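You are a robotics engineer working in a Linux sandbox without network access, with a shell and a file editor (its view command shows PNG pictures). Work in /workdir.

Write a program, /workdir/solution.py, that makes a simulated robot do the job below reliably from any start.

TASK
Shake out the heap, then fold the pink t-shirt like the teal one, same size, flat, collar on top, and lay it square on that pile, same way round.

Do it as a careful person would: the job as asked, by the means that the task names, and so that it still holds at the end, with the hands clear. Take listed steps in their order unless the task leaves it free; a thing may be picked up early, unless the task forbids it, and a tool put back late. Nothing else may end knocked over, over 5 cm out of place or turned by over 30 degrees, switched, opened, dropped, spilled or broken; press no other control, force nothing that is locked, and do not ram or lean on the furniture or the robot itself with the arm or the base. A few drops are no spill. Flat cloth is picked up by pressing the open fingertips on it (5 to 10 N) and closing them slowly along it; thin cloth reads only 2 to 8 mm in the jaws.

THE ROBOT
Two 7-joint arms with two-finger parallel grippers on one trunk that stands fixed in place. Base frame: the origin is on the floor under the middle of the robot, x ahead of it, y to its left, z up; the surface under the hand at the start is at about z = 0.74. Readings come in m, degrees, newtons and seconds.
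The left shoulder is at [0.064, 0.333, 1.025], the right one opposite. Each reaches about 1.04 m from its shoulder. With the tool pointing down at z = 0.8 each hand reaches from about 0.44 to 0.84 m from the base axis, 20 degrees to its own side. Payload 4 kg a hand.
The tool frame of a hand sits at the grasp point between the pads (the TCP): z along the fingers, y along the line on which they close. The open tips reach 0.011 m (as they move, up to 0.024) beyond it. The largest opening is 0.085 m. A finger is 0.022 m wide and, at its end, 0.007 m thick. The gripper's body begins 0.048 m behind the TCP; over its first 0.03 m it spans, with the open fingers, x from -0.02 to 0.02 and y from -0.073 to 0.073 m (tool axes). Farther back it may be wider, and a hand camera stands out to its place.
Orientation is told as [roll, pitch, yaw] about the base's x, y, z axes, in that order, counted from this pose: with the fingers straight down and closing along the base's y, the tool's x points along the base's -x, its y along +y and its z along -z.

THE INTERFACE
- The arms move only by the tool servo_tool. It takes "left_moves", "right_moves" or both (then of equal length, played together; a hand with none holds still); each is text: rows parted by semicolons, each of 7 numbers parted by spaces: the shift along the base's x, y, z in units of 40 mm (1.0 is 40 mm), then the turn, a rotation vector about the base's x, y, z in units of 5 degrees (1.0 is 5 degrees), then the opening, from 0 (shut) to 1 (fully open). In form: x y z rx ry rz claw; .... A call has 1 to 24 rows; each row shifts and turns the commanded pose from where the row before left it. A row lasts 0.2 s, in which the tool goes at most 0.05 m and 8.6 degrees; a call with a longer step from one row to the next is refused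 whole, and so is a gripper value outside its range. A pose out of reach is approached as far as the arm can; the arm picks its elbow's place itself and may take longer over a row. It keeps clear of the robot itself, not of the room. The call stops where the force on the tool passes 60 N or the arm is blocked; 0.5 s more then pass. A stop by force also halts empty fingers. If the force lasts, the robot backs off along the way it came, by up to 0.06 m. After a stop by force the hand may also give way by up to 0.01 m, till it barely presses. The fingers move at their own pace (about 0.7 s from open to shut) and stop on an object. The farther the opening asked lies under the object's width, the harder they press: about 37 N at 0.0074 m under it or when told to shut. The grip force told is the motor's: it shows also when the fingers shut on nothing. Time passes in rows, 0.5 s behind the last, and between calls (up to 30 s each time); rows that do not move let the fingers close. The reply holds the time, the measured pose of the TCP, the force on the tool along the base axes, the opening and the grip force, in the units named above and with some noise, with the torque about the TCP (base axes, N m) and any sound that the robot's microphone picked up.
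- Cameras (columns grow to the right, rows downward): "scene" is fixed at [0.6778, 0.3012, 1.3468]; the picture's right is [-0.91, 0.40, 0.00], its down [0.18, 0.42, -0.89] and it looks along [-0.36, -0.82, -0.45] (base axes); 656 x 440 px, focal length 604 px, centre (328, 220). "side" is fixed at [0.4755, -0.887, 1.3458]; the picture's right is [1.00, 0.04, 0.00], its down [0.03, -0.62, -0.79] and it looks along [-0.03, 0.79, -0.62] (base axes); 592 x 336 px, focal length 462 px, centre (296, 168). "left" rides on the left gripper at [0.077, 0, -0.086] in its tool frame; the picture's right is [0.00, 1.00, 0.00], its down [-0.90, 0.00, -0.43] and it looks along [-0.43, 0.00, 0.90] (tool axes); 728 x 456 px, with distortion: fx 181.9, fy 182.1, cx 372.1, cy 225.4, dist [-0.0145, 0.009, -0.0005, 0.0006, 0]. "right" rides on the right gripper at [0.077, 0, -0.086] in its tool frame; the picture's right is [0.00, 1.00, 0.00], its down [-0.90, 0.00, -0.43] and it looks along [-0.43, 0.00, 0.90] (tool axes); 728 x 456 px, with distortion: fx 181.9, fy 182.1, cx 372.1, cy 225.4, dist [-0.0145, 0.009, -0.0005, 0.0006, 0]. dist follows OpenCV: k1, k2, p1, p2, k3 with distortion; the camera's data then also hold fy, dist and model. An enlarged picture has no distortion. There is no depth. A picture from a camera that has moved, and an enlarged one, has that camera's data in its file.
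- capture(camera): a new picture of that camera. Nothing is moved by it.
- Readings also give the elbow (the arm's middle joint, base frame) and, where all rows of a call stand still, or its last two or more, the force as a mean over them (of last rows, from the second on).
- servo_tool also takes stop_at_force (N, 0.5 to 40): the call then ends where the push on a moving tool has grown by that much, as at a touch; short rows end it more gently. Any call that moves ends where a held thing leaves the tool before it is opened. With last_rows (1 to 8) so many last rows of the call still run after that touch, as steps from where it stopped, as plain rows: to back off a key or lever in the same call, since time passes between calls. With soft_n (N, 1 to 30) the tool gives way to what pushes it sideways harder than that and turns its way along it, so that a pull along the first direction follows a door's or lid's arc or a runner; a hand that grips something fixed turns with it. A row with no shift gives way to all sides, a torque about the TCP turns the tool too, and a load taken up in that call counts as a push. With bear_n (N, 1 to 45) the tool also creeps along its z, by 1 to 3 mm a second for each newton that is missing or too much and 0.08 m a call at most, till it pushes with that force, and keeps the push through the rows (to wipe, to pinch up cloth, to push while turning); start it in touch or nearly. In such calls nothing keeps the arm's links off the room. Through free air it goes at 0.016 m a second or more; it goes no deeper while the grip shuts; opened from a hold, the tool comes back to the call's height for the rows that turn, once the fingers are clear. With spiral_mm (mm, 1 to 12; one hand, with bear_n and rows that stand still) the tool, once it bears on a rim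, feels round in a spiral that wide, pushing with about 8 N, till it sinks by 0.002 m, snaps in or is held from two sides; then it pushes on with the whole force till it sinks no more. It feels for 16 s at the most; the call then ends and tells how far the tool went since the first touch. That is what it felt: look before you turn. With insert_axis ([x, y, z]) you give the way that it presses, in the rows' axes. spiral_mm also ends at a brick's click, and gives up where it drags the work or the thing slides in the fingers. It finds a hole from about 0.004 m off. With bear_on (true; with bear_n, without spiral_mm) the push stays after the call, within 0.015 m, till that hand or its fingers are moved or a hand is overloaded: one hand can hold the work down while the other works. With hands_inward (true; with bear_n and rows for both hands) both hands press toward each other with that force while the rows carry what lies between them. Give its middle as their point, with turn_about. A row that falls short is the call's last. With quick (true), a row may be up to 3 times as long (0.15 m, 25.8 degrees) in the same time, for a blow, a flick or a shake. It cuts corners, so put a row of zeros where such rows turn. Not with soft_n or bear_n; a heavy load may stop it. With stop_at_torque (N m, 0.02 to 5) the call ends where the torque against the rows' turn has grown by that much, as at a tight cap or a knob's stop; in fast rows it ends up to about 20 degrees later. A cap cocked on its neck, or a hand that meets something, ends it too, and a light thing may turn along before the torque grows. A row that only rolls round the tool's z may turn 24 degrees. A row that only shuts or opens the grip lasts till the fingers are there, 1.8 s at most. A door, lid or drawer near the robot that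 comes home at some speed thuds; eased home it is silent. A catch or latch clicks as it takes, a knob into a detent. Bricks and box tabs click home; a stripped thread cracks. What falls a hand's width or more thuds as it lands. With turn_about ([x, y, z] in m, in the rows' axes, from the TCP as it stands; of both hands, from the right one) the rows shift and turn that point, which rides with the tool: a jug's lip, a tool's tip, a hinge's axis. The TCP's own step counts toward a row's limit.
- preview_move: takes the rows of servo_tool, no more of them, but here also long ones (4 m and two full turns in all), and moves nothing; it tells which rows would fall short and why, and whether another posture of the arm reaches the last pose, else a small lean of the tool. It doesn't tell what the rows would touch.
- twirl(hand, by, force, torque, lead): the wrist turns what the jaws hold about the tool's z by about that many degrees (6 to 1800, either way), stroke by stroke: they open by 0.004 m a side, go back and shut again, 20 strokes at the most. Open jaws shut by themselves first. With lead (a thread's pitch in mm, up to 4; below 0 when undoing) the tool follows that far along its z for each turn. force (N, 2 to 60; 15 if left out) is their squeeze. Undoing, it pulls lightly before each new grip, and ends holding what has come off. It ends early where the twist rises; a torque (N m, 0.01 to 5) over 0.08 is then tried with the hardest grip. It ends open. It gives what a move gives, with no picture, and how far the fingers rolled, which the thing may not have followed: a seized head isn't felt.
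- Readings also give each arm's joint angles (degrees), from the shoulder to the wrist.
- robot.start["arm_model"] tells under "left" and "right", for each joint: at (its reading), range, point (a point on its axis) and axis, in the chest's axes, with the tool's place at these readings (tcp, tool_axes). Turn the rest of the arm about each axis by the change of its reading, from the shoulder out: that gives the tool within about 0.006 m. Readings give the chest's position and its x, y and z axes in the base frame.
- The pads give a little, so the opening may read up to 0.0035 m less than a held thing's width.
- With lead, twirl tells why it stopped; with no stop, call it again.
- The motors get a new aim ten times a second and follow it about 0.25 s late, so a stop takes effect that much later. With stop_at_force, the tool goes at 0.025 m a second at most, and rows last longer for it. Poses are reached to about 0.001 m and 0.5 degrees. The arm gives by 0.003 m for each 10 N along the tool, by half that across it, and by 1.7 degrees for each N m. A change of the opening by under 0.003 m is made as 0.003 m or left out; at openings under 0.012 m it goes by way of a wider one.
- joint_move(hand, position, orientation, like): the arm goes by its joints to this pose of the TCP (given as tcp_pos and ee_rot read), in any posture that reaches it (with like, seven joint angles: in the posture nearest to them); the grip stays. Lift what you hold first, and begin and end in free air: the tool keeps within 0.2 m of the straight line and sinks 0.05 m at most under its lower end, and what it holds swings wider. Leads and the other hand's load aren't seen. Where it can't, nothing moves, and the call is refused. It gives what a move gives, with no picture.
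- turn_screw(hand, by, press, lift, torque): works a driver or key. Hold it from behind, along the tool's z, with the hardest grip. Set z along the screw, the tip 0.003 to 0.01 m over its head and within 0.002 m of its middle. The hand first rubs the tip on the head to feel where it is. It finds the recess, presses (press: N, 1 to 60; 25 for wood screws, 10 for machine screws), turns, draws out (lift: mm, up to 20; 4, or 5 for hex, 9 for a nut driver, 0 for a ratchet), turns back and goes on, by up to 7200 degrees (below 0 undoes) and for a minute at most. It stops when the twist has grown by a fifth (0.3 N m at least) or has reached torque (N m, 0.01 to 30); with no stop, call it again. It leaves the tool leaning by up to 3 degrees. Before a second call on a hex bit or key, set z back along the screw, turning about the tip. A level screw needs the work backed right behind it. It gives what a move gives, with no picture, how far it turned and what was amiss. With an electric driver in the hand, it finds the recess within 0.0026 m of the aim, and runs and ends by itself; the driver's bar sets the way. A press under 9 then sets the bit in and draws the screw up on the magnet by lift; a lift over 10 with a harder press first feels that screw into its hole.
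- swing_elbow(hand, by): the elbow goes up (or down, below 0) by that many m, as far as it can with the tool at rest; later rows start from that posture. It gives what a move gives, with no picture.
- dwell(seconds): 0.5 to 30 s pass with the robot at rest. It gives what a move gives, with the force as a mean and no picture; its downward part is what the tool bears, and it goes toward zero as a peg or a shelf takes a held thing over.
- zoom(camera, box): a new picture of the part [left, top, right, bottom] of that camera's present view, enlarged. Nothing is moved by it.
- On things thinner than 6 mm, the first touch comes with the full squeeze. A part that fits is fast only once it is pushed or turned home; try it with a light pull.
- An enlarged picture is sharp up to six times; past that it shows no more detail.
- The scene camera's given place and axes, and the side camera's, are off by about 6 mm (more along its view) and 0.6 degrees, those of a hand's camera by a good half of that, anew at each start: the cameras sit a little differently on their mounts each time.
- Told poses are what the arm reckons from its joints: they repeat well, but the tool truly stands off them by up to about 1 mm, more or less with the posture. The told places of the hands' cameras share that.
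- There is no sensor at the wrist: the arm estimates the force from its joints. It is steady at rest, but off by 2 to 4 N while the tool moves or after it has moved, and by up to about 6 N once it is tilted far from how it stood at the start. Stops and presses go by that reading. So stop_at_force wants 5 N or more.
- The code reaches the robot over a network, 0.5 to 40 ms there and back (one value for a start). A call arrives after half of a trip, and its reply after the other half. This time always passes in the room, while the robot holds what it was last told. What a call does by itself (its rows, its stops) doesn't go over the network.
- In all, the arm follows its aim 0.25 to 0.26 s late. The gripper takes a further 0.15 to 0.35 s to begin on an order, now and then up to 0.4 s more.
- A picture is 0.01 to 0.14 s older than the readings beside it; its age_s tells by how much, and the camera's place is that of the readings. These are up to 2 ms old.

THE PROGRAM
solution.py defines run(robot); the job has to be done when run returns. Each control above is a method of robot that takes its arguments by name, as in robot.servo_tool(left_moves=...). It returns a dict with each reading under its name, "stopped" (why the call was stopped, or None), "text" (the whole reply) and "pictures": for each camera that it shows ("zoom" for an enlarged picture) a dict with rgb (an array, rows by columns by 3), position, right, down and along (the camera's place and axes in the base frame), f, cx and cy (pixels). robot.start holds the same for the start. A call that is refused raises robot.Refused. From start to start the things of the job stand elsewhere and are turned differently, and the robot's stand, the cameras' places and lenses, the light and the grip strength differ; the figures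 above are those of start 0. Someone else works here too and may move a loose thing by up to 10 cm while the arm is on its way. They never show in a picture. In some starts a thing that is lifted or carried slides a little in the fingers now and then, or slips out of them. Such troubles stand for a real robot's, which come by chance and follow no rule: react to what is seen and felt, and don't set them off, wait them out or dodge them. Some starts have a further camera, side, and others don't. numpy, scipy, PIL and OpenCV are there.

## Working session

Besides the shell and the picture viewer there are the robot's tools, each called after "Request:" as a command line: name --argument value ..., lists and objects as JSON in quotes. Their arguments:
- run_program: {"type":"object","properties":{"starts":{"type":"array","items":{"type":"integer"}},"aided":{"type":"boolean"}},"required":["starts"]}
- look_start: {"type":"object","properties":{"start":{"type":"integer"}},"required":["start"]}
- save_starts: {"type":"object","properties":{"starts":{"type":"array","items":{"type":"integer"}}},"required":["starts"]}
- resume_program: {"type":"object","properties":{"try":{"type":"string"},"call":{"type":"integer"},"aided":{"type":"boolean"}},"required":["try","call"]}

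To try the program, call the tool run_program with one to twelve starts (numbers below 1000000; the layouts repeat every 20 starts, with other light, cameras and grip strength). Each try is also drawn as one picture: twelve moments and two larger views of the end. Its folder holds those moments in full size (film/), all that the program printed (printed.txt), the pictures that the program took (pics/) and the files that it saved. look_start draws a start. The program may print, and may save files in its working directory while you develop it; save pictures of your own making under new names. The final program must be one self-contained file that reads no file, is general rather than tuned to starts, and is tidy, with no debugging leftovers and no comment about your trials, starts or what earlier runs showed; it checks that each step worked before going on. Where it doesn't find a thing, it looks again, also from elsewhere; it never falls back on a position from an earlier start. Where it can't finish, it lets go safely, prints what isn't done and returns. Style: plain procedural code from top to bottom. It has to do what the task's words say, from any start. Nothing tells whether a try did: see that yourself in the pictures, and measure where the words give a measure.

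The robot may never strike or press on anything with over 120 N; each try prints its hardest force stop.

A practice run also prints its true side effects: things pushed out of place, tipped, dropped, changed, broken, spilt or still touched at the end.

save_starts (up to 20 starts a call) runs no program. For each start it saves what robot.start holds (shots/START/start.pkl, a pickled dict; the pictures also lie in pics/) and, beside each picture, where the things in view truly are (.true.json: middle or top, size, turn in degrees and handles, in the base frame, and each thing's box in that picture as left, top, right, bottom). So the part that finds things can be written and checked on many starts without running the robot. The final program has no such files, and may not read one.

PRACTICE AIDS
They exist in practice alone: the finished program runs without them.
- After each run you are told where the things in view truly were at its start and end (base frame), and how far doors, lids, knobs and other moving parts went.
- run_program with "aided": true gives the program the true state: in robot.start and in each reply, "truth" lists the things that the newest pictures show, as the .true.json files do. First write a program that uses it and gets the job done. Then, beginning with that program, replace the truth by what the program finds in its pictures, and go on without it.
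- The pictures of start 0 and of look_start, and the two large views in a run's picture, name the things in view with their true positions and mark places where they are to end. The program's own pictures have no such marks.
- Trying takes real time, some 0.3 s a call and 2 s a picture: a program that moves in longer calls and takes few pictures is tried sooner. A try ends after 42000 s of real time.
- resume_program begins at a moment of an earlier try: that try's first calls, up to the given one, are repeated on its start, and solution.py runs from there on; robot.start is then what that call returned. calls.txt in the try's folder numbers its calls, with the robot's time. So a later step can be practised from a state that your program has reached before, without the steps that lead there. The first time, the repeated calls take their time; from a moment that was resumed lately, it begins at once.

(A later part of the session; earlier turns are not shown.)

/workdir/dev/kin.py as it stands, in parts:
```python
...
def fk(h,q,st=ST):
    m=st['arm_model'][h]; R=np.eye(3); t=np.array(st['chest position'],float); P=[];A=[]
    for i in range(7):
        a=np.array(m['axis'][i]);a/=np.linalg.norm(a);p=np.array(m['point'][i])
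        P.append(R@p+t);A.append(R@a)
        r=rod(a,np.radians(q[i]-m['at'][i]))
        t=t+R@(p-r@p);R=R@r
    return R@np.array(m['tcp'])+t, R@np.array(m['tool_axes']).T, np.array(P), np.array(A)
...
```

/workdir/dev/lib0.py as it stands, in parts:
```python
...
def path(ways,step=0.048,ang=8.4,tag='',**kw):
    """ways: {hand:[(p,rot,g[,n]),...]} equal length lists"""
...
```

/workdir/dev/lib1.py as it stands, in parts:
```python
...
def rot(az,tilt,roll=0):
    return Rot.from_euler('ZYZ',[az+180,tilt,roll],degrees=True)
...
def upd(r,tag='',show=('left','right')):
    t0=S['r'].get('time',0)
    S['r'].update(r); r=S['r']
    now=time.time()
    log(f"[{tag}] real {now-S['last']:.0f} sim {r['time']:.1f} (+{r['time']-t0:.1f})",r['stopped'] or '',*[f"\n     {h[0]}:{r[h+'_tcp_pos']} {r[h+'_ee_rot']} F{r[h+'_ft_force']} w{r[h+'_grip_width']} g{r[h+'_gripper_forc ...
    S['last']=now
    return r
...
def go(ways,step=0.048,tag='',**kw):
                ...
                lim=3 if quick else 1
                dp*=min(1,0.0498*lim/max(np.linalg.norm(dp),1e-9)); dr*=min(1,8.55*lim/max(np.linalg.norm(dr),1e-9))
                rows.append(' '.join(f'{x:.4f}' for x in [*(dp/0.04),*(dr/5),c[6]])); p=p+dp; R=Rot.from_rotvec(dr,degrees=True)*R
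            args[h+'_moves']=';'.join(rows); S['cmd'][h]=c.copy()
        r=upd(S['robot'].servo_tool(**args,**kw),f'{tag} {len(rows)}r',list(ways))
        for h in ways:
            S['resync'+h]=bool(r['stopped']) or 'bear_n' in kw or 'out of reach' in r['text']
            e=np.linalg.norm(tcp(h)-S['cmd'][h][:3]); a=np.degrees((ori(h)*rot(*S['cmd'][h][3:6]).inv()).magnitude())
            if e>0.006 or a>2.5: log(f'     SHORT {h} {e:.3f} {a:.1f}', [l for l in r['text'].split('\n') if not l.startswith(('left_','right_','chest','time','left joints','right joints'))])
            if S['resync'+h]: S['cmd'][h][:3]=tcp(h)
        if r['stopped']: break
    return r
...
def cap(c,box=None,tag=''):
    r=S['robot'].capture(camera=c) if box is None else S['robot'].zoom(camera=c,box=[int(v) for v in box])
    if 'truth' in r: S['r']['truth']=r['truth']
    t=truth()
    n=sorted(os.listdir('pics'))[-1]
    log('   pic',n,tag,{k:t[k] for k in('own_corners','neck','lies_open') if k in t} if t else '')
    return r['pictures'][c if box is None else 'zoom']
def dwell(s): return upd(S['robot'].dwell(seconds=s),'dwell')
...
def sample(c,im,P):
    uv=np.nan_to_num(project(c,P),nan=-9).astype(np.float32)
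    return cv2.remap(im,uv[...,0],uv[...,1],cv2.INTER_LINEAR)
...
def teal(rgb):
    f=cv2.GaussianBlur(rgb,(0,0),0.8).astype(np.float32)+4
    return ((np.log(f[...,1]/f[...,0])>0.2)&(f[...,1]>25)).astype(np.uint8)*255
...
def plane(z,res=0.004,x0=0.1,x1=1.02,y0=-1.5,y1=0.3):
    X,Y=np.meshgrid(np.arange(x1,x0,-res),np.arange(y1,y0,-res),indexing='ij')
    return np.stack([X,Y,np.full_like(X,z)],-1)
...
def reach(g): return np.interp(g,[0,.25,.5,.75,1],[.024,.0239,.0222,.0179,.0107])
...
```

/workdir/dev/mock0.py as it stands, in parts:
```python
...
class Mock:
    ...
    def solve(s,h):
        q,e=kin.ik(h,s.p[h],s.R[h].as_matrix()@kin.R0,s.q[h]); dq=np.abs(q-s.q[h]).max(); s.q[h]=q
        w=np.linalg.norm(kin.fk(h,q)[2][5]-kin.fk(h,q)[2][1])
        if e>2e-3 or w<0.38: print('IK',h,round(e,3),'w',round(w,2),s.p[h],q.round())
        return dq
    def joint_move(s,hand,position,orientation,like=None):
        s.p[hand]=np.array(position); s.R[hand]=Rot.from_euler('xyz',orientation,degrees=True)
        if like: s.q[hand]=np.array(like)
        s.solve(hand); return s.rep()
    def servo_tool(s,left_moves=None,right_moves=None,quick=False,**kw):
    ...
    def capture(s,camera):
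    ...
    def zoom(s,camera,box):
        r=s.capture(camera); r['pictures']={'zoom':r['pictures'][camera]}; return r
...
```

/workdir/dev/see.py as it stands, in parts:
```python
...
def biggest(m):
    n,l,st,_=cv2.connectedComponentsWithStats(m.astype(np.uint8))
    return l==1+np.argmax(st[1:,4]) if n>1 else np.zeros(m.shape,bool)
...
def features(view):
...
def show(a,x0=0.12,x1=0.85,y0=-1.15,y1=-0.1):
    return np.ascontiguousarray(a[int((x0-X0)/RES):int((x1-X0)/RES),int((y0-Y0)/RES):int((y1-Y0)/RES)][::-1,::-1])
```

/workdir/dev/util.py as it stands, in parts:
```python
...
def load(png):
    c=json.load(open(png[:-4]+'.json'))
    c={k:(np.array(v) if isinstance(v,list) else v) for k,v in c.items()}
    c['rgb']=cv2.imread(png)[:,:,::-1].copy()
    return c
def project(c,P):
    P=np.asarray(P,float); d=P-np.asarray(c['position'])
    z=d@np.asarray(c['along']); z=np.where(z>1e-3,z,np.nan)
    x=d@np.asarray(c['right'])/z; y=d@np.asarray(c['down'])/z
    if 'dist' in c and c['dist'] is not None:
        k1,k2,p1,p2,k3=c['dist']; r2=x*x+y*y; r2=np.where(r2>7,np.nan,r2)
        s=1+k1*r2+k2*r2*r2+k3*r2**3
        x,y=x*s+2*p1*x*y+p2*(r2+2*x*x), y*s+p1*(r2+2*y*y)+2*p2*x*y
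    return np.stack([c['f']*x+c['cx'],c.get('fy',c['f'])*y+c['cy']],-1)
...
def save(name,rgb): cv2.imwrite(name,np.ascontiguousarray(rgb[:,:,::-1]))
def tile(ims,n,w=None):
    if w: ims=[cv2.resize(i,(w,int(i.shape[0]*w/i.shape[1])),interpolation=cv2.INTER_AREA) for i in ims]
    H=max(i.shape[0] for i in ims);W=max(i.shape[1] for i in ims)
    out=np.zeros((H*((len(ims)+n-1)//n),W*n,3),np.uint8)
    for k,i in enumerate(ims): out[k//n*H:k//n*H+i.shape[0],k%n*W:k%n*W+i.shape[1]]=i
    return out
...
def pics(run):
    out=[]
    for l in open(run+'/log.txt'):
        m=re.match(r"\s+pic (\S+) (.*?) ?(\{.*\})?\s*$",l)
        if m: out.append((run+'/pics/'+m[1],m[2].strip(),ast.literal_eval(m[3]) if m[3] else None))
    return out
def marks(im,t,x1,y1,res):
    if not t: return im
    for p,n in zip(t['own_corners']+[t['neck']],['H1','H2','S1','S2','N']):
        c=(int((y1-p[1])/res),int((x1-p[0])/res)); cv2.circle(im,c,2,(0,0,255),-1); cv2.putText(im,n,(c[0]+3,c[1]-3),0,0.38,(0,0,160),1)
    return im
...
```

View /workdir/view/a.png

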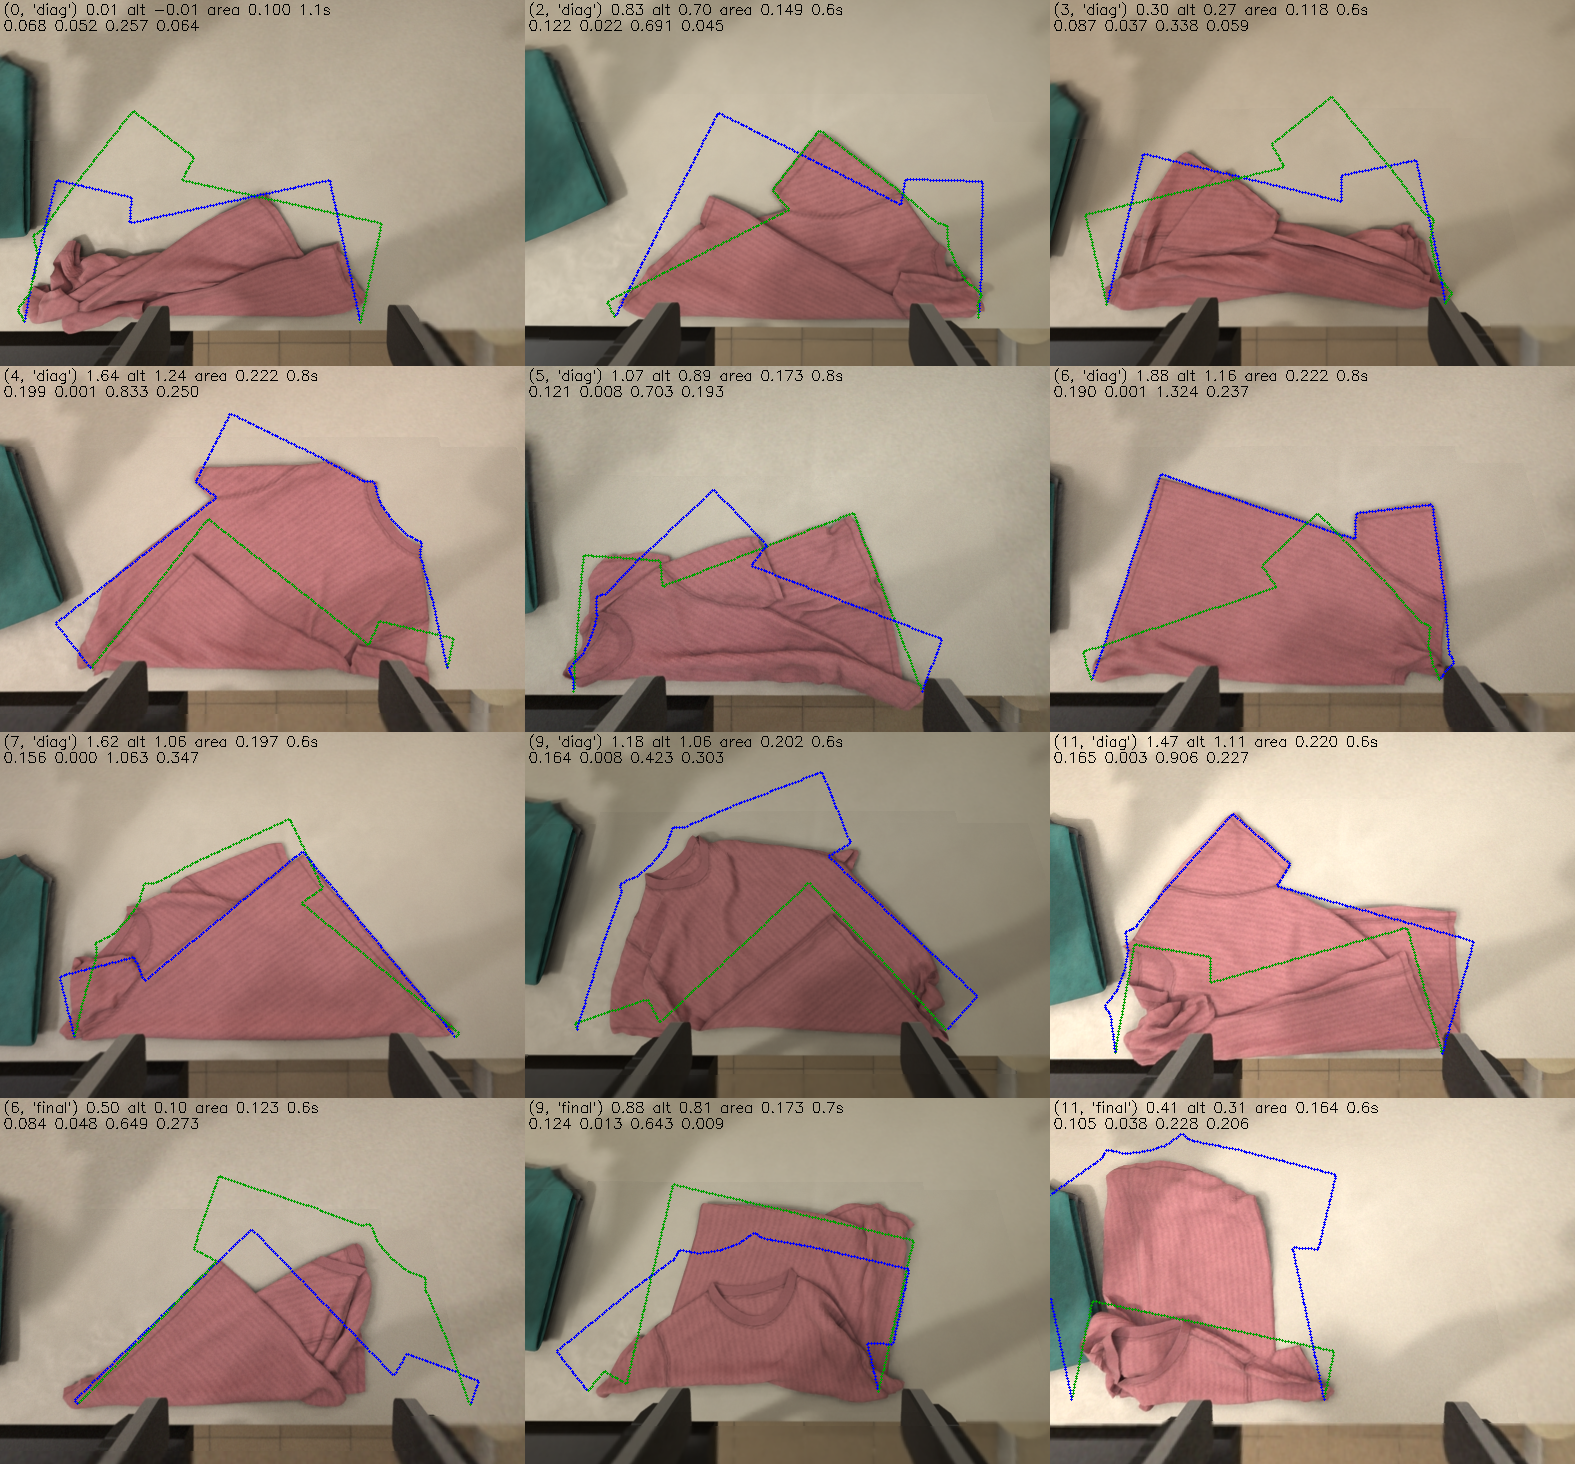

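```bash
cd /workdir; for k in 0 2 3 4 5 6 7 8 9 10 11; do echo $k $(grep -E '^L[12]|^heap|   low' runs/005_start$k/log.txt | cut -c1-60| tr '\n' ' '); done; grep -E '^\[|^     r:' runs/005_start4/log.txt | sed -E 's/real.*sim//; s/F\[[^]]*\]//' | tr '\n' ' ' | sed 's/ \[\([a-zA-Z ]\)/\n[\1/g' | sed 's/  */ /g' | grep 'r:' | cut -c1-170 | head -50
python3 - <<'E'
import pickle
st=pickle.load(open('/workdir/shots/0/start.pkl','rb'))
for h in('left','right'): print(h,st['arm_model'][h]['axis'][:3],st['arm_model'][h]['point'][:2])
E
```

```text
0 heap [ 0.563 -0.444 0.78 ] [0.567, -0.441, 0.783] low [ 0.572 -0.601 1.104] truth [ 0.601 -0.763 1.032] L1 0.3144444444444443 low [ 0.552 -0.42 1.073] truth [ 0.563 -0.498 1.05 ] L2 0.6474
2 heap [ 0.558 -0.427 0.78 ] [0.562, -0.433, 0.781] low [ 0.538 -0.6 0.97 ] truth [ 0.559 -0.608 1.027] L1 0.4513333333333336 low [ 0.482 -0.42 1.018] truth [ 0.482 -0.449 0.989] L2 0.7027692307692315
3 heap [ 0.547 -0.437 0.78 ] [0.547, -0.435, 0.783] low [ 0.504 -0.602 1.049] truth [ 0.452 -0.792 1.015] L1 0.3699999999999999 low [ 0.502 -0.421 1.065] truth [ 0.635 -0.387 1.143] L2 0.6549333333333343
4 heap [ 0.566 -0.427 0.78 ] [0.563, -0.432, 0.781] low [ 0.53 -0.6 1.021] truth [ 0.606 -0.569 1.048] L1 0.39926530612245026 low [ 0.459 -0.42 0.962] truth [ 0.457 -0.419 0.951] L2 0.7586666666666674
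5 heap [ 0.552 -0.434 0.78 ] [0.55, -0.438, 0.783] low [ 0.499 -0.6 0.831] truth [ 0.535 -0.579 0.839] L1 0.5873333333333335 low [ 0.492 -0.42 0.894] truth [ 0.634 -0.38 0.966] L2 0.8260000000000006
6 heap [ 0.559 -0.438 0.78 ] [0.557, -0.432, 0.781] low [ 0.523 -0.602 1.032] truth [ 0.477 -0.737 1.061] L1 0.3866206896551725 low [ 0.562 -0.421 1.013] truth [ 0.588 -0.409 1.02 ] L2 0.7062222222222236
7 heap [ 0.575 -0.41 0.78 ] [0.568, -0.419, 0.783] low [ 0.573 -0.6 0.957] truth [ 0.563 -0.613 0.947] L1 0.46200000000000085 low [ 0.518 -0.42 0.978] truth [ 0.584 -0.491 0.956] L2 0.7424888888888892
8 heap [ 0.575 -0.432 0.78 ] [0.574, -0.429, 0.783] low [ 0.541 -0.602 1.04 ] truth [ 0.57 -0.59 1.012] L1 0.3784000000000005 low [ 0.533 -0.421 1.058] truth [ 0.591 -0.341 1.15 ] L2 0.5700000000000001
9 heap [ 0.56 -0.45 0.78] [0.557, -0.443, 0.783] low [ 0.505 -0.6 0.866] truth [ 0.494 -0.678 0.795] L1 0.5549333333333338 low [ 0.471 -0.421 1.029] truth [ 0.463 -0.431 1.025] L2 0.691333333333334
10 heap [ 0.56 -0.429 0.78 ] [0.559, -0.434, 0.781] low [ 0.525 -0.602 0.935] truth [ 0.446 -0.665 0.919] L1 0.4817333333333337 low [ 0.53 -0.42 0.995] truth [ 0.5 -0.455 0.977] L2 0.7225000000000006
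11 heap [ 0.568 -0.446 0.78 ] [0.566, -0.442, 0.783] low [ 0.521 -0.6 0.941] truth [ 0.502 -0.705 0.866] L1 0.47866666666666713 low [ 0.545 -0.421 1.074] truth [ 0.592 -0.405 1.105] L2 0.6460000000000008
[jmove] 14.8 (+7.7) r:[0.4996, -0.6004, 1.1] [0.0, 10.2, 149.9] w0.0852 g0.1 q[-30, 20, 2, 72, -1, 77, 3]
[down 6r] 16.7 (+1.9) r:[0.5673, -0.4256, 0.8013] [0.0, -0.1, 169.4] w0.068 g0.5 q[-14, 44, -4, 90, 4, 46, -3]
[shut 1r] 19.2 (+2.5) r:[0.5661, -0.4274, 0.8008] [0.0, -0.1, 169.5] w0.0092 g28.5 q[-14, 44, -4, 90, 4, 46, -3]
[lift 6r] 21.3 (+2.1) r:[0.519, -0.6006, 1.4219] [0.1, 50.0, 149.7] w0.0081 g26.0 q[-28, 5, 4, 51, -1, 74, 1]
[shake 5r] 23.9 (+2.6) r:[0.5201, -0.5999, 1.4206] [-0.1, 49.8, 149.7] w0.0081 g25.5 q[-24, 5, 8, 51, -2, 74, 1]
[lay1 10r] 26.5 (+2.6) r:[0.499, -0.4195, 0.819] [0.3, 10.0, 168.6] w0.0064 g21.0 q[-11, 31, 0, 115, 0, 24, 0]
[open 1r] 28.1 (+1.6) r:[0.5004, -0.4205, 0.8199] [0.2, 9.9, 168.8] w0.0852 g0.0 q[-12, 31, 0, 114, 0, 24, 0]
[up 2r] 29.2 (+1.1) r:[0.4995, -0.4203, 1.0197] [0.2, 10.0, 168.8] w0.0852 g0.1 q[-11, 14, 0, 96, 0, 60, 0]
[look 3r] 31.7 (+2.5) r:[0.5001, -0.6508, 1.2004] [-0.1, 5.0, -179.9] w0.0852 g0.1 q[-36, 35, 5, 29, -7, 112, 38] 
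[P1 over 6r] 36.3 (+2.1) r:[0.523, -0.7575, 0.7882] [-0.1, 0.1, 90.0] w0.0512 g0.1 q[-34, 58, 21, 62, -20, 63, -36]
[P1 down 2r] 37.2 (+0.9) r:[0.5236, -0.7568, 0.7646] [0.1, 0.1, 90.2] w0.052 g1.1 q[-34, 60, 20, 63, -20, 60, -35]
[P1 shut 1r] 42.7 (+5.5) r:[0.5233, -0.7585, 0.7679] [-0.2, 0.6, 89.9] w0.0072 g7.4 q[-34, 60, 21, 63, -20, 60, -35]
[lift 9r] 45.3 (+2.6) r:[0.5185, -0.4202, 1.722] [-174.6, 87.2, -14.5] w0.0036 g28.6 q[-6, 0, -10, 34, 29, 57, -16]
[shake 5r] 50.3 (+5.0) r:[0.52, -0.4202, 1.7204] [179.0, 87.1, -21.0] w0.0036 g29.2 q[33, -2, 25, 36, 34, 57, -18]
[drag 9r] 53.1 (+2.8) r:[0.5182, -0.6465, 1.239] [-0.2, 50.2, 145.6] w0.0036 g29.0 q[14, -1, 49, 92, 0, 38, 1] 
[spread 8r] 60.7 (+2.2) r:[0.4204, -0.9736, 1.4023] [-0.3, 62.0, 119.3] w0.0036 g28.6 q[-40, 30, 56, 38, -45, 61, 16]
[stretch 2r] 61.6 (+0.9) r:[0.4213, -1.022, 1.4009] [0.1, 63.8, 117.8] w0.0036 g29.2 q[-49, 36, 54, 26, -49, 62, 12] 
[lay 18r] 65.9 (+4.3) r:[0.2711, -1.0236, 0.7901] [-0.2, 9.8, 106.8] w0.0036 g28.4 q[-59, 69, 46, 48, -47, 67, 20]
[open 1r] 68.2 (+2.3) r:[0.2693, -1.0249, 0.79] [-0.2, 9.8, 106.8] w0.0512 g0.0 q[-59, 69, 46, 48, -47, 67, 20]
[up 4r] 69.7 (+1.5) r:[0.2489, -1.0256, 0.9906] [0.1, 10.1, 106.8] w0.0512 g0.0 q[-66, 60, 47, 25, -42, 92, 11]
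[look 5r] 72.3 (+2.6) r:[0.4994, -0.6514, 1.2002] [0.0, 5.3, 180.0] w0.0848 g0.0 q[-27, 36, 39, 31, -29, 114, 46] 
[pair over 5r] 75.9 (+3.6) r:[0.449, -0.5159, 0.7859] [0.2, -0.2, -134.8] w0.0508 g0.0 q[-10, 39, 23, 110, -25, 36, 94]
[pair down 2r] 76.9 (+1.0) r:[0.4497, -0.5152, 0.7642] [-0.2, 0.1, -134.9] w0.052 g2.9 q[-11, 42, 21, 110, -26, 34, 95]
[pair shut 1r] 79.4 (+2.5) r:[0.448, -0.5134, 0.7676] [-0.6, 0.4, -135.1] w0.0052 g18.8 q[-12, 41, 21, 110, -26, 34, 95]
[lift 11r] 82.9 (+3.5) r:[0.4226, -0.6635, 1.5002] [0.3, 59.7, 137.8] w0.0044 g28.5 q[32, -6, 61, 50, 15, 73, -6]
[shake 5r] 88.1 (+5.2) r:[0.4193, -0.6651, 1.5013] [0.1, 59.7, 137.4] w0.0044 g28.5 q[18, -4, 53, 50, 8, 73, -3]
[lay 19r] 93.3 (+5.2) r:[0.2693, -0.6646, 0.7899] [-0.3, 9.6, 122.2] w0.0044 g28.8 q[-38, 33, 28, 126, -50, 21, 49]
[open 1r] 95.5 (+2.2) r:[0.2689, -0.6618, 0.7894] [-0.7, 9.4, 122.2] w0.0508 g0.0 q[-38, 33, 28, 126, -50, 21, 50]
[up 4r] 97.7 (+2.2) r:[0.2492, -0.6683, 0.9909] [0.1, 10.0, 121.8] w0.0512 g0.1 q[-15, 10, 54, 111, -12, 54, 16]
[look 4r] 100.9 (+3.2) r:[0.4986, -0.6503, 1.2015] [0.0, 5.1, -179.8] w0.0852 g0.1 q[-27, 36, 36, 30, -27, 114, 46] 
left [[0.0, 0.0, -1.0], [0.7872, 0.6167, 0.0], [0.2516, -0.3212, 0.913]] [[0.06, 0.33, -0.1284], [0.0642, 0.3333, 0.0]]
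right [[0.0, 0.0, 1.0], [0.1906, 0.9817, 0.0], [-0.0745, 0.0145, -0.9971]] [[0.06, -0.33, -0.1284], [0.059, -0.3353, 0.0]]
```

```bash
cd /workdir; for k in 0 2 3 4 5 6 7 9 10 11; do echo "== $k"; grep -A2 -E '^\[(spread|stretch)' runs/005_start$k/log.txt | grep -v '^--' | sed -E 's/\] \[[-0-9., ]*\] F/] F/; s/ q\[.*//' | tr '\n' ' ' | sed 's/  */ /g; s/\[stretch/\n[stretch/' | cut -c1-210; echo; done; python3 - <<'E'
import sys; sys.path.insert(0,'/workdir/dev')
from util import *
for k in [0,2,3,4,5,6,7,8,9,10,11]:
    ps=pics(f'/workdir/runs/005_start{k}')
    out=[]
    import lib1
    for p in ps:
        if p[1] in('','bundle','diag','final') and 'right' in p[0]:
            c=load(p[0]); P=lib1.plane(0.779); m=lib1.biggest(lib1.sample(c,lib1.teal(c['rgb']),P)); 
            if m.sum()>100: out.append((p[1],round(P[m][:,1].min(),2),round(P[m][:,0].max(),2)))
    print(k,list(dict.fromkeys(out)))
E
```

```text
== 0
[spread 7r] real 288 sim 64.3 (+2.6) l:[0.4204, -0.229, 1.399] F[0.9, -3.0, -2.3] w0.0095 g32.5 r:[0.4201, -0.7738, 1.4] F[0.9, 5.4, -0.6] w0.0036 g37.3 
[stretch 2r] real 91 sim 65.2 (+0.9) r:[0.4219, -0.8204, 1.4017] F[0.5, 9.6, -0.1] w0.0036 g37.3 l:[0.4181, -0.2308, 1.401] F[-1.1, -6.7, -2.3] w0.0095 g31.8 

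== 2
[spread 8r] real 244 sim 62.3 (+2.4) l:[0.4196, -0.3454, 1.4019] F[-2.1, -2.4, -3.0] w0.0063 g18.9 r:[0.4203, -0.9483, 1.3988] F[-0.4, 5.0, -0.9] w0.0063 g13.0 
[stretch 2r] real 83 sim 63.3 (+1.0) r:[0.4218, -0.9932, 1.4033] F[0.4, 9.9, 0.1] w0.0063 g12.7 l:[0.4197, -0.3477, 1.3991] F[-1.7, -5.8, -2.3] w0.0063 g19.9 

== 3
[spread 7r] real 196 sim 58.0 (+3.3) l:[0.4196, -0.2446, 1.3983] F[4.7, 1.7, -0.8] w0.0045 g22.3 r:[0.4198, -0.7993, 1.4004] F[-3.2, -0.9, 0.7] w0.0069 g12.1 
[stretch 2r] real 91 sim 58.9 (+0.9) r:[0.4196, -0.8487, 1.4001] F[-3.4, 1.2, 1.6] w0.0069 g12.1 l:[0.4197, -0.245, 1.3983] F[4.1, -0.1, -1.5] w0.0045 g23.0 

== 4
[spread 8r] real 177 sim 60.7 (+2.2) l:[0.4199, -0.3166, 1.4005] F[3.0, -2.2, -5.7] w0.0064 g16.1 r:[0.4204, -0.9736, 1.4023] F[-2.0, 2.1, -2.8] w0.0036 g28.6 
[stretch 2r] real 89 sim 61.6 (+0.9) r:[0.4213, -1.022, 1.4009] F[-0.4, 5.7, -1.9] w0.0036 g29.2 l:[0.4199, -0.3187, 1.4] F[3.7, -6.4, -4.3] w0.006 g15.7 

== 5
[spread 7r] real 192 sim 73.4 (+2.5) l:[0.4187, -0.2205, 1.4007] F[-0.2, -4.1, 2.3] w0.0037 g40.5 r:[0.4218, -0.945, 1.399] F[0.9, 4.0, 2.3] w0.0037 g40.9 
[stretch 2r] real 67 sim 74.3 (+0.9) r:[0.4224, -0.9909, 1.4011] F[0.0, 11.7, 2.4] w0.0037 g40.5 l:[0.4164, -0.2237, 1.401] F[0.8, -9.7, 2.0] w0.0041 g40.7 

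== 6
[spread 7r] real 123 sim 64.2 (+2.4) l:[0.4201, -0.2208, 1.3993] F[0.7, -1.3, -2.5] w0.0069 g8.1 r:[0.42, -0.8269, 1.4008] F[-1.3, 1.0, -1.7] w0.0064 g6.1 
[stretch 2r] real 44 sim 65.1 (+0.9) r:[0.4201, -0.8761, 1.401] F[-0.9, 3.0, -1.9] w0.0064 g6.4 l:[0.4199, -0.2206, 1.4001] F[0.1, -2.6, -0.2] w0.0069 g9.1 

== 7
[spread 7r] real 156 sim 62.3 (+2.9) l:[0.4206, -0.2805, 1.3992] F[-1.4, -0.5, -3.1] w0.0045 g39.3 r:[0.4208, -0.924, 1.3996] F[2.4, -0.4, 0.0] w0.0031 g39.6 
[stretch 2r] real 62 sim 63.2 (+0.9) r:[0.4215, -0.9736, 1.3993] F[2.9, 1.8, -0.3] w0.0031 g39.6 l:[0.4201, -0.2812, 1.3981] F[-0.5, -1.9, -0.9] w0.0045 g40.2 

== 9
[spread 7r] real 201 sim 68.0 (+2.3) l:[0.4204, -0.2765, 1.4008] F[-3.5, -3.4, -1.6] w0.0028 g20.5 r:[0.4209, -0.8685, 1.4005] F[2.5, -0.5, -1.6] w0.0045 g42.9 
[stretch 2r] real 73 sim 69.0 (+1.0) r:[0.4208, -0.9177, 1.3989] F[4.1, 0.2, -3.5] w0.0045 g43.2 l:[0.4203, -0.2775, 1.3999] F[-2.9, -4.7, -0.7] w0.0028 g20.3 

== 10
[spread 7r] real 107 sim 61.7 (+2.2) l:[0.4197, -0.2399, 1.4002] F[0.3, -7.9, -2.9] w0.004 g23.9 r:[0.4225, -0.8617, 1.3985] F[0.4, 4.2, 1.4] w0.0032 g3.8 
[stretch 2r] real 53 sim 62.9 (+1.2) stopped in row 2 (right hand): the held thing left the tool; the commanded pose is now the measured one r:[0.422, -0.9131, 1.3979] F[0.3, 0.2, 0.0] w0.0016 g0.0 l:[0.4211, -

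== 11
[spread 7r] real 245 sim 63.9 (+2.8) l:[0.4197, -0.2876, 1.4015] F[-1.2, 3.8, -3.7] w0.0083 g32.6 r:[0.42, -0.8338, 1.4011] F[1.0, 2.4, -2.9] w0.0026 g40.5 
[stretch 2r] real 101 sim 64.9 (+1.0) r:[0.4216, -0.8805, 1.4002] F[0.5, 7.4, -3.4] w0.0026 g41.3 l:[0.4187, -0.2911, 1.3979] F[-0.5, -2.6, -2.8] w0.0083 g32.9 

0 [('', np.float64(-0.19), np.float64(0.72)), ('bundle', np.float64(-0.19), np.float64(0.73)), ('diag', np.float64(-0.19), np.float64(0.72)), ('diag', np.float64(-0.2), np.float64(0.73)), ('diag', np.float64(-0.19), np.float64(0.73)), ('final', np.float64(-0.19), np.float64(0.73)), ('final', np.float64(-0.2), np.float64(0.73))]
2 [('', np.float64(-0.28), np.float64(0.74)), ('bundle', np.float64(-0.29), np.float64(0.74)), ('diag', np.float64(-0.29), np.float64(0.74)), ('final', np.float64(-0.29), np.float64(0.74))]
3 [('', np.float64(-0.2), np.float64(0.7)), ('bundle', np.float64(-0.19), np.float64(0.7)), ('diag', np.float64(-0.19), np.float64(0.7)), ('final', np.float64(-0.19), np.float64(0.7))]
4 [('', np.float64(-0.23), np.float64(0.69)), ('bundle', np.float64(-0.25), np.float64(0.69)), ('diag', np.float64(-0.25), np.float64(0.69)), ('final', np.float64(-0.25), np.float64(0.69))]
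5 [('', np.float64(-0.16), np.float64(0.71)), ('bundle', np.float64(-0.16), np.float64(0.71)), ('diag', np.float64(-0.16), np.float64(0.71)), ('final', np.float64(-0.16), np.float64(0.71))]
6 [('', np.float64(-0.15), np.float64(0.65)), ('bundle', np.float64(-0.14), np.float64(0.66)), ('diag', np.float64(-0.14), np.float64(0.66)), ('final', np.float64(-0.14), np.float64(0.66))]
7 [('', np.float64(-0.23), np.float64(0.6)), ('bundle', np.float64(-0.22), np.float64(0.6)), ('diag', np.float64(-0.22), np.float64(0.6)), ('final', np.float64(-0.22), np.float64(0.6))]
8 [('', np.float64(-0.22), np.float64(0.66)), ('bundle', np.float64(-0.22), np.float64(0.66)), ('diag', np.float64(-0.22), np.float64(0.66)), ('final', np.float64(-0.21), np.float64(0.66))]
9 [('', np.float64(-0.24), np.float64(0.72)), ('bundle', np.float64(-0.23), np.float64(0.73)), ('diag', np.float64(-0.23), np.float64(0.72)), ('diag', np.float64(-0.23), np.float64(0.73)), ('final', np.float64(-0.23), np.float64(0.73))]
10 [('', np.float64(-0.19), np.float64(0.72)), ('bundle', np.float64(-0.19), np.float64(0.72)), ('diag', np.float64(-0.18), np.float64(0.72)), ('final', np.float64(-0.19), np.float64(0.72))]
11 [('', np.float64(-0.23), np.float64(0.66)), ('bundle', np.float64(-0.24), np.float64(0.67)), ('diag', np.float64(-0.24), np.float64(0.67)), ('final', np.float64(-0.22), np.float64(0.67))]
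```

```bash
cd /workdir; cat > /tmp/k.py <<'E'
import sys; sys.path.insert(0,'/workdir/dev')
import kin,numpy as np
from lib1 import rot
np.set_printoptions(precision=2,suppress=True)
for h,p,az,t in(('right',[0.42,-0.62,1.24],0,5),('left',[0.40,0.0,1.18],0,5)):
  for q0 in ([-38,30,0,40,0,100,38],[-55,35,-35,40,20,100,30],[-65,40,-50,40,30,100,20]):
    q0=np.array(q0,float)
    if h=='left': q0[0]=45+(q0[0]+38)
    R=rot(az,t).as_matrix()@kin.R0
    q=q0.copy()
    for _ in range(200):
        tt,r,P,A=kin.fk(h,q); e=np.r_[np.array(p)-tt,0.3*kin.Rot.from_matrix(R@r.T).as_rotvec()]
        J=np.r_[np.cross(A,tt-P).T,0.3*A.T]; q+=0.3*np.degrees(J.T@np.linalg.solve(J@J.T+1e-3*np.eye(6),e))
    print(h,q0,q,'elbow',P[3],'wrist',P[5],np.linalg.norm(e).round(4))
E
python3 /tmp/k.py; cat > /tmp/v.py <<'E'
import sys,pickle; sys.path.insert(0,'/workdir/dev')
import util; from see import *
D=pickle.load(open('/tmp/views.pkl','rb'))
ims=[]
for key,c in (((9,'diag'),(.56,-.42)),((9,'final'),(.43,-.6)),((4,'diag'),(.55,-.9)),((7,'diag'),(.43,-.36))):
    F=features(D[key][0]); b=(c[0]-.13,c[0]+.13,c[1]-.13,c[1]+.13)
    ims+=[cv2.resize(show(np.clip(a,0,255).astype(np.uint8),*b),None,fx=3,fy=3,interpolation=cv2.INTER_CUBIC) for a in(F['view'],np.repeat(F['dark'][...,None]*5000,3,2))]
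util.save('view/a.png',util.tile(ims,4))
E
python3 /tmp/v.py
```

```text
right [-38.  30.   0.  40.   0. 100.  38.] [-41.63  21.9   -0.86  43.05  -3.16 111.23  39.59] elbow [ 0.17 -0.44  1.42] wrist [ 0.39 -0.62  1.55] 0.0
right [-55.  35. -35.  40.  20. 100.  30.] [-57.89  25.3  -37.87  42.11  14.29 112.06  29.4 ] elbow [ 0.15 -0.48  1.41] wrist [ 0.39 -0.62  1.55] 0.0
right [-65.  40. -50.  40.  30. 100.  20.] [-63.53  28.66 -55.82  41.79  24.51 113.78  23.74] elbow [ 0.14 -0.51  1.4 ] wrist [ 0.39 -0.62  1.55] 0.0
left [ 45.  30.   0.  40.   0. 100.  38.] [ 55.3   20.62  15.49  56.98  -2.15  99.3  -41.35] elbow [0.15 0.21 1.42] wrist [0.37 0.   1.49] 0.0
left [ 28.  35. -35.  40.  20. 100.  30.] [ 34.83  22.   -20.55  55.97  11.78 100.09 -51.41] elbow [0.19 0.25 1.42] wrist [0.37 0.   1.49] 0.0
left [ 18.  40. -50.  40.  30. 100.  20.] [ 26.05  24.5  -38.21  55.55  19.66 101.54 -56.84] elbow [0.22 0.26 1.41] wrist [0.37 0.   1.49] 0.0
```

View /workdir/view/a.png

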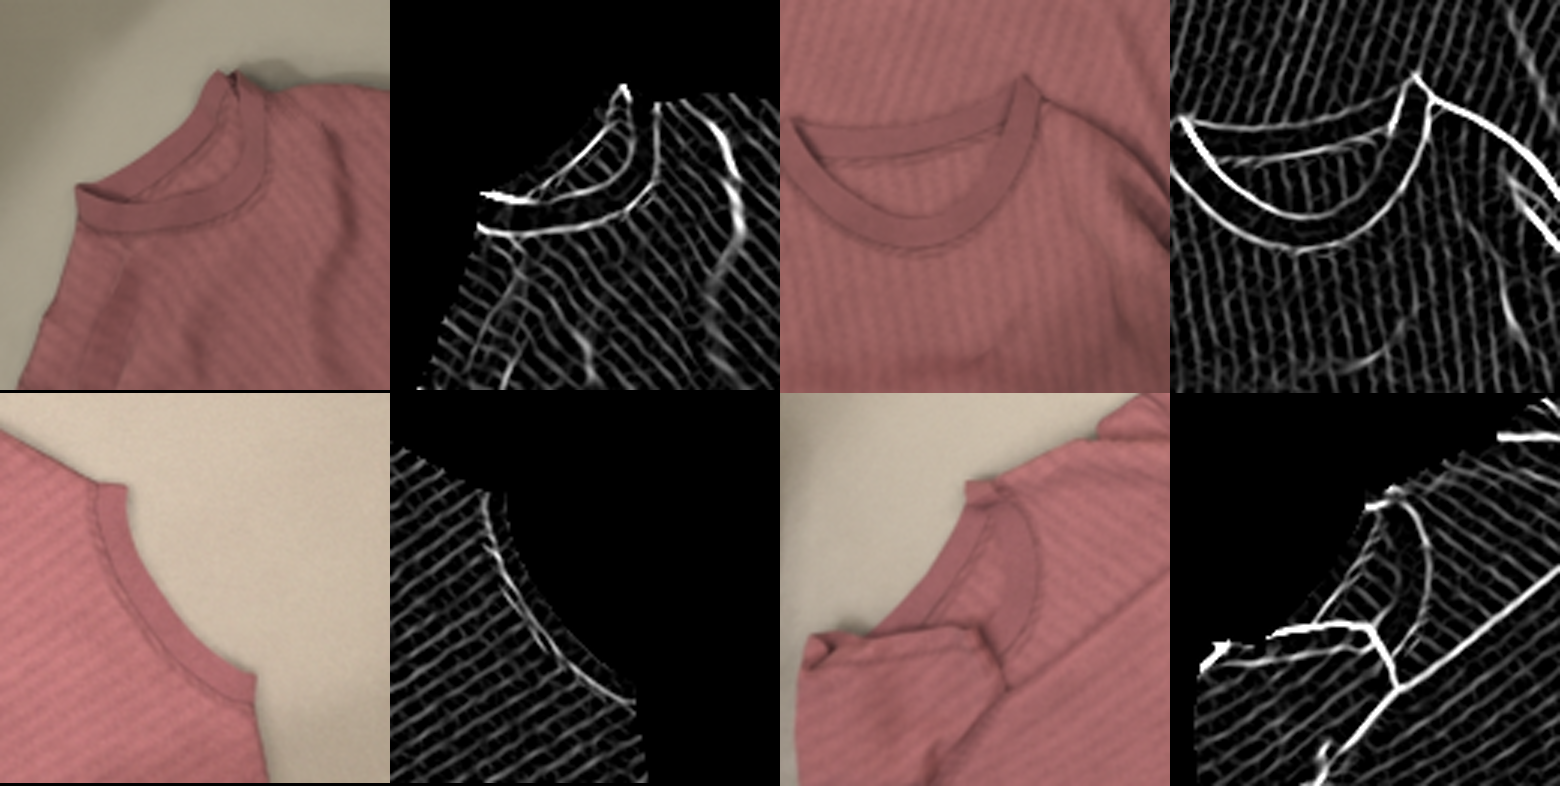

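```bash
cd /workdir; cat > dev/main.py <<'E'
"""Shake out the pink t-shirt, fold it like the teal one and lay it on that pile.

Places on the table are complex numbers, x + iy in the base frame. Places on the shirt are
complex too: the way up from the hem + i times the way out from the middle.
"""
import cv2
import numpy as np
from scipy.spatial.transform import Rotation
import os, time, traceback, pickle  #D
cv2.setNumThreads(1)
np.set_printoptions(precision=3, suppress=True, linewidth=200)  #D

HANDS = ("left", "right")
LOOK = {"left": ([0.40, 0.0, 1.16], [26, 25, -38, 56, 20, 102, -57]),
        "right": ([0.42, -0.62, 1.22], [-64, 29, -56, 42, 25, 114, 24])}
TIP = 0.02            # cloth is held this far beyond the TCP
WRIST = 0.33          # from there back to the wrist
REACH = 0.95          # from the shoulder to a place on the table

RES, X0, Y0, NX, NY = 0.002, 0.10, -1.36, 450, 830
GX, GY = np.meshgrid(X0 + RES * np.arange(NX), Y0 + RES * np.arange(NY), indexing="ij")
GRID = GX + 1j * GY

HEM, ARMPIT, CUFF, SLEEVE = 0.247j, 0.409 + 0.247j, 0.395 + 0.297j, 0.534 + 0.362j
SHOULDER, NECK, COLLAR, NAPE = 0.621 + 0.183j, 0.660 + 0.091j, 0.676 + 0.077j, 0.657 + 0j
OUTLINE = [0j, HEM, ARMPIT, CUFF, SLEEVE, SHOULDER, NECK, COLLAR, 0.66 + 0.04j, NAPE]
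SHEET = 0.2 - 0.55j   # where a drawing of the shirt lies in the grid

now = {}


class Trouble(Exception):
    """A step did not go as planned."""


def log(*a):  #D
    print(*[np.round(v, 3) if isinstance(v, (float, complex)) else v for v in a], file=open("log.txt", "a"))  #D
def told(tag, hands):  #D
    t = time.time(); r = now  #D
    log(f"[{tag}] real {t - now['last']:.0f} sim {r['time']:.1f} (+{r['time'] - now['sim']:.1f})", r.get("stopped") or "", *[f"\n     {h[0]}:{r[h + '_tcp_pos']} F{r[h + '_ft_force']} w{r[h + '_grip_width']} g{r[h + '_gripper_force']} q{np.round(r[h + '_joint angles']).astype(int).tolist()} {np.round(now['aim'][h][3:6])}" for h in hands])  #D
    now["last"], now["sim"] = t, r["time"]  #D
def truth(name="pink"):  #D
    t = now.get("truth") or []  #D
    return next((x for x in (t["things"] if isinstance(t, dict) else t) if name in x["name"]), {})  #D
def late(limit):  #D
    if time.time() - now["t0"] > limit: raise TimeoutError("late")  #D
def variant(*options, by=1):  #D
    return options[now["id"] // by % len(options)]  #D
def keep(tag, seen, fit=None, spots=()):  #D
    now["kept"] += 1; name = f"{now['kept']:02d}_{tag}"  #D
    im = np.clip(seen["view"], 0, 255).astype(np.uint8)  #D
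    cv2.imwrite(f"v{name}.png", im[..., ::-1]); pickle.dump((fit, spots, truth(), now.get("crease")), open(f"v{name}.pkl", "wb"))  #D
    log("  kept", name, "area", seen["mask"].sum() * RES ** 2, {k: v for k, v in truth().items() if k != "box"})  #D


# ---------------------------------------------------------------- moving the hands

def turned(state):
    """Orientation of a hand state: x, y, z of the grip, heading, tilt, lean, opening."""
    return Rotation.from_euler("ZXYZ"[:3], [state[3], state[5], -state[4]], degrees=True) * Rotation.from_euler("z", 180, degrees=True)


def pointing(state):
    heading, tilt, lean = np.radians(state[3:6])
    flat = (np.sin(tilt) + 1j * np.cos(tilt) * np.sin(lean)) * np.exp(1j * heading)
    return np.array([flat.real, flat.imag, -np.cos(tilt) * np.cos(lean)])


def tcp(state):
    return state[:3] - TIP * pointing(state)


def xyz(spot, height):
    return np.array([spot.real, spot.imag, height])


def unit(z):
    return z / (np.abs(z) + 1e-12)


def degrees(z):
    return float(np.degrees(np.angle(z)))


def outward(hand, spot):
    """From the shoulder to a place on the table."""
    return spot - complex(*now["shoulder"][hand][:2])


def reaches(hand, spot):
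    return np.linalg.norm(xyz(spot, now["table"] + 0.01) - now["shoulder"][hand]) < REACH


def within_reach(hand, state):
    """Keep clear of the wall shelf, and swing the hand till its wrist is in easy reach."""
    state = state.copy()
    state[0] = min(state[0], np.interp(state[2] - now["table"], [0.50, 0.54, 0.60, 0.63], [0.82, 0.73, 0.70, 0.60]))

    def span(s):
        return np.linalg.norm(s[:3] - WRIST * pointing(s) - now["shoulder"][hand])

    free = np.array([1.0, 1.0, np.clip((state[2] - now["table"] - 0.03) / 0.1, 0, 1)])
    for _ in range(150):
        excess = span(state) - np.clip(span(state), 0.39, 0.70)
        if abs(excess) < 0.001:
            break
        gain = free * np.array([span(state + e) - span(state) for e in np.eye(7)[3:6]])
        if np.linalg.norm(gain) < 2e-4:
            break
        state[3:6] -= np.clip(excess / np.linalg.norm(gain), -1, 1) * gain / np.linalg.norm(gain)
    return state


def way(place=None, heading=None, tilt=None, lean=None, grip=None, rows=1):
    """A waypoint; what is left out stays as it is."""
    return np.array([*([np.nan] * 3 if place is None else place), heading, tilt, lean, grip, rows], float)


def steps_of(states):
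    turns = [turned(s) for s in states]
    return [(tcp(b) - tcp(a), (rb * ra.inv()).as_rotvec(degrees=True))
            for a, b, ra, rb in zip(states, states[1:], turns, turns[1:])]


def resume(hand):
    """Carry on from where the hand truly is."""
    pose = Rotation.from_euler("xyz", now[hand + "_ee_rot"], degrees=True)
    heading, lean, tilt = (pose * Rotation.from_euler("z", 180, degrees=True)).as_euler("ZXY", degrees=True)
    state = now["aim"][hand]
    state[3:6] = state[3] + (heading - state[3] + 180) % 360 - 180, -tilt, lean
    state[:3] = np.array(now[hand + "_tcp_pos"]) + TIP * pointing(state)


def move(ways, step=0.048, tag="", **options):
    """Lead the hands through their waypoints together, by at most step in a row."""
    quick = step > 0.05
    swing = min(25, 170 * step)
    path = {h: [now["aim"][h]] for h in ways}
    for leg in zip(*ways.values()):
        ends = {h: within_reach(h, np.where(np.isnan(w[:7]), path[h][-1], w[:7])) for h, w in zip(ways, leg)}
        rows = int(max(w[7] for w in leg))
        for _ in range(20):
            part = {h: [within_reach(h, s) for s in np.linspace(path[h][-1], ends[h], rows + 1)[1:]] for h in ways}
            worst = max(max(np.linalg.norm(shift) / step, np.linalg.norm(turn) / swing)
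                        for h in ways for shift, turn in steps_of(path[h][-1:] + part[h]))
            if worst <= 1:
                break
            rows = int(np.ceil(rows * worst))
        for h in ways:
            path[h] += part[h]
    for first in range(0, len(path[h]) - 1, 24):
        moves = {}
        for h in ways:
            part = path[h][first:first + 25]
            moves[h + "_moves"] = ";".join(" ".join(f"{v:.4f}" for v in [*shift / 0.04, *turn / 5, s[6]])
                                           for (shift, turn), s in zip(steps_of(part), part[1:]))
            now["aim"][h] = part[-1].copy()
        now.update(now["robot"].servo_tool(**moves, **options, **({"quick": True} if quick else {})))
        told(f"{tag} {len(part) - 1}r", ways)  #D
        miss = max(np.linalg.norm(tcp(now["aim"][h]) - now[h + "_tcp_pos"]) for h in ways)
        if miss > 0.012: log("     SHORT", miss, [l for l in now["text"].split("\n") if not l.startswith(("left_", "right_", "chest", "time", "left joint", "right joint", "truth"))][:4])  #D
        if now["stopped"] or miss > 0.025:
            for h in ways:
                resume(h)
            if "stop_at_force" in options:
                return
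            raise Trouble(now["stopped"] or "a hand fell short")


def here(hand):
    return now["aim"][hand][:3].copy()


def to_lookout(hand):
    """Open the hand and hold it over the table, with the elbow out to its own side."""
    place, posture = LOOK[hand]
    state = np.array([*place, 0, 5, 0, now["aim"][hand][6]], float)
    state[2] += now["table"] - 0.74
    now.update(now["robot"].joint_move(hand=hand, position=tcp(state).tolist(), like=posture,
                                       orientation=turned(state).as_euler("xyz", degrees=True).tolist()))
    now["aim"][hand] = state
    told("lookout", [hand])  #D
    if now["stopped"]:
        resume(hand)
        raise Trouble(now["stopped"])
    if state[6] < 1:
        move({hand: [way(grip=1)]})


def feel_height(hand, spot, about):
    """Height of a surface, by touching it with the shut fingers."""
    heading = degrees(outward(hand, spot))
    move({hand: [way(xyz(spot, about + 0.06), heading, 0, 0, 0)]}, 0.1, tag="feel")
    move({hand: [way(xyz(spot, about + 0.025))]}, stop_at_force=6, tag="feel")
    before = now[hand + "_ft_force"][2]
    if not now["stopped"]:
        move({hand: [way(xyz(spot, about - 0.02), rows=24)]}, stop_at_force=5, tag="feel")
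    height = now[hand + "_tcp_pos"][2] - 0.024
    log("  felt", height, now[hand + "_ft_force"][2] - before)  #D
    if not now["stopped"]:
        raise Trouble("no surface where one was expected")
    move({hand: [way(xyz(spot, about + 0.2))]}, 0.1, tag="feel")
    return height


def holds(hand):
    return now[hand + "_grip_width"] > 0.0008


def check_hold(hands):
    if not all(holds(h) for h in hands):
        raise Trouble("the cloth is not in the fingers")


def shut(hands):
    move({h: [way(here(h) + [0, 0, 0.0008], grip=0), way(here(h) + [0, 0, 0.004], rows=7)] for h in hands}, tag="shut")
    if variant(0, 0, 1) or any(now[h + "_grip_width"] > 0.016 for h in hands):
        move({h: [way(here(h) + [0, 0, 0.001], rows=2)] for h in hands}, tag="shut on")


def pinch(targets, opening=0.55, surface=None, over=0.05):
    """Press the open fingertips on the cloth and shut them. Targets: spot, heading, tilt."""
    surface = now["table"] if surface is None else surface
    length = np.interp(opening, [0, 0.25, 0.5, 0.75, 1], [0.024, 0.0239, 0.0222, 0.0179, 0.0107]) - TIP
    down = {}
    for h, (spot, heading, tilt) in targets.items():
        state = within_reach(h, np.array([*xyz(spot, surface + 0.01), heading, tilt, 0, opening]))
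        tilt = np.radians(state[4])
        ahead = 0.011 * np.cos(tilt) * np.clip(state[4] / 20, -1, 1) - length * np.sin(tilt)
        state[:3] = xyz(spot + ahead * np.exp(1j * np.radians(state[3])),
                        surface + length * np.cos(tilt) + 0.011 * abs(np.sin(tilt)) - 0.002)
        down[h] = state
    move({h: [way(s[:3] + [0, 0, over + 0.05], *s[3:]), way(s[:3] + [0, 0, 0.028], *s[3:])] for h, s in down.items()}, 0.12, tag="over")
    move({h: [way(s[:3], *s[3:], rows=2)] for h, s in down.items()}, tag="down")
    shut(targets)
    check_hold(targets)


def let_go(away, opening=0.5):
    """Open the fingers, then draw each hand off the way that away gives for it."""
    move({h: [way(here(h) + [0, 0, 0.0005], grip=opening), way(here(h) + xyz(0.004 * d, 0.003), rows=5),
              way(here(h) + xyz(0.02 * d, 0.03), rows=2), way(here(h) + xyz(0.03 * d, 0.17))] for h, d in away.items()}, 0.08, tag="let go")


# ---------------------------------------------------------------- seeing

def project(camera, points):
    offset = np.asarray(points, float) - camera["position"]
    depth = offset @ camera["along"]
    depth = np.where(depth > 1e-3, depth, np.nan)
    x, y = offset @ camera["right"] / depth, offset @ camera["down"] / depth
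    if camera.get("dist") is not None:
        k1, k2, p1, p2, k3 = camera["dist"]
        r2 = np.where(x * x + y * y > 7, np.nan, x * x + y * y)
        scale = 1 + k1 * r2 + k2 * r2 ** 2 + k3 * r2 ** 3
        x, y = (x * scale + 2 * p1 * x * y + p2 * (r2 + 2 * x * x),
                y * scale + p1 * (r2 + 2 * y * y) + 2 * p2 * x * y)
    pixels = np.stack([camera["f"] * x + camera["cx"], camera.get("fy", camera["f"]) * y + camera["cy"]], -1)
    return np.nan_to_num(pixels, nan=-9).astype(np.float32)


def blur(a, sigma):
    if np.iscomplexobj(a):
        return blur(a.real, sigma) + 1j * blur(a.imag, sigma)
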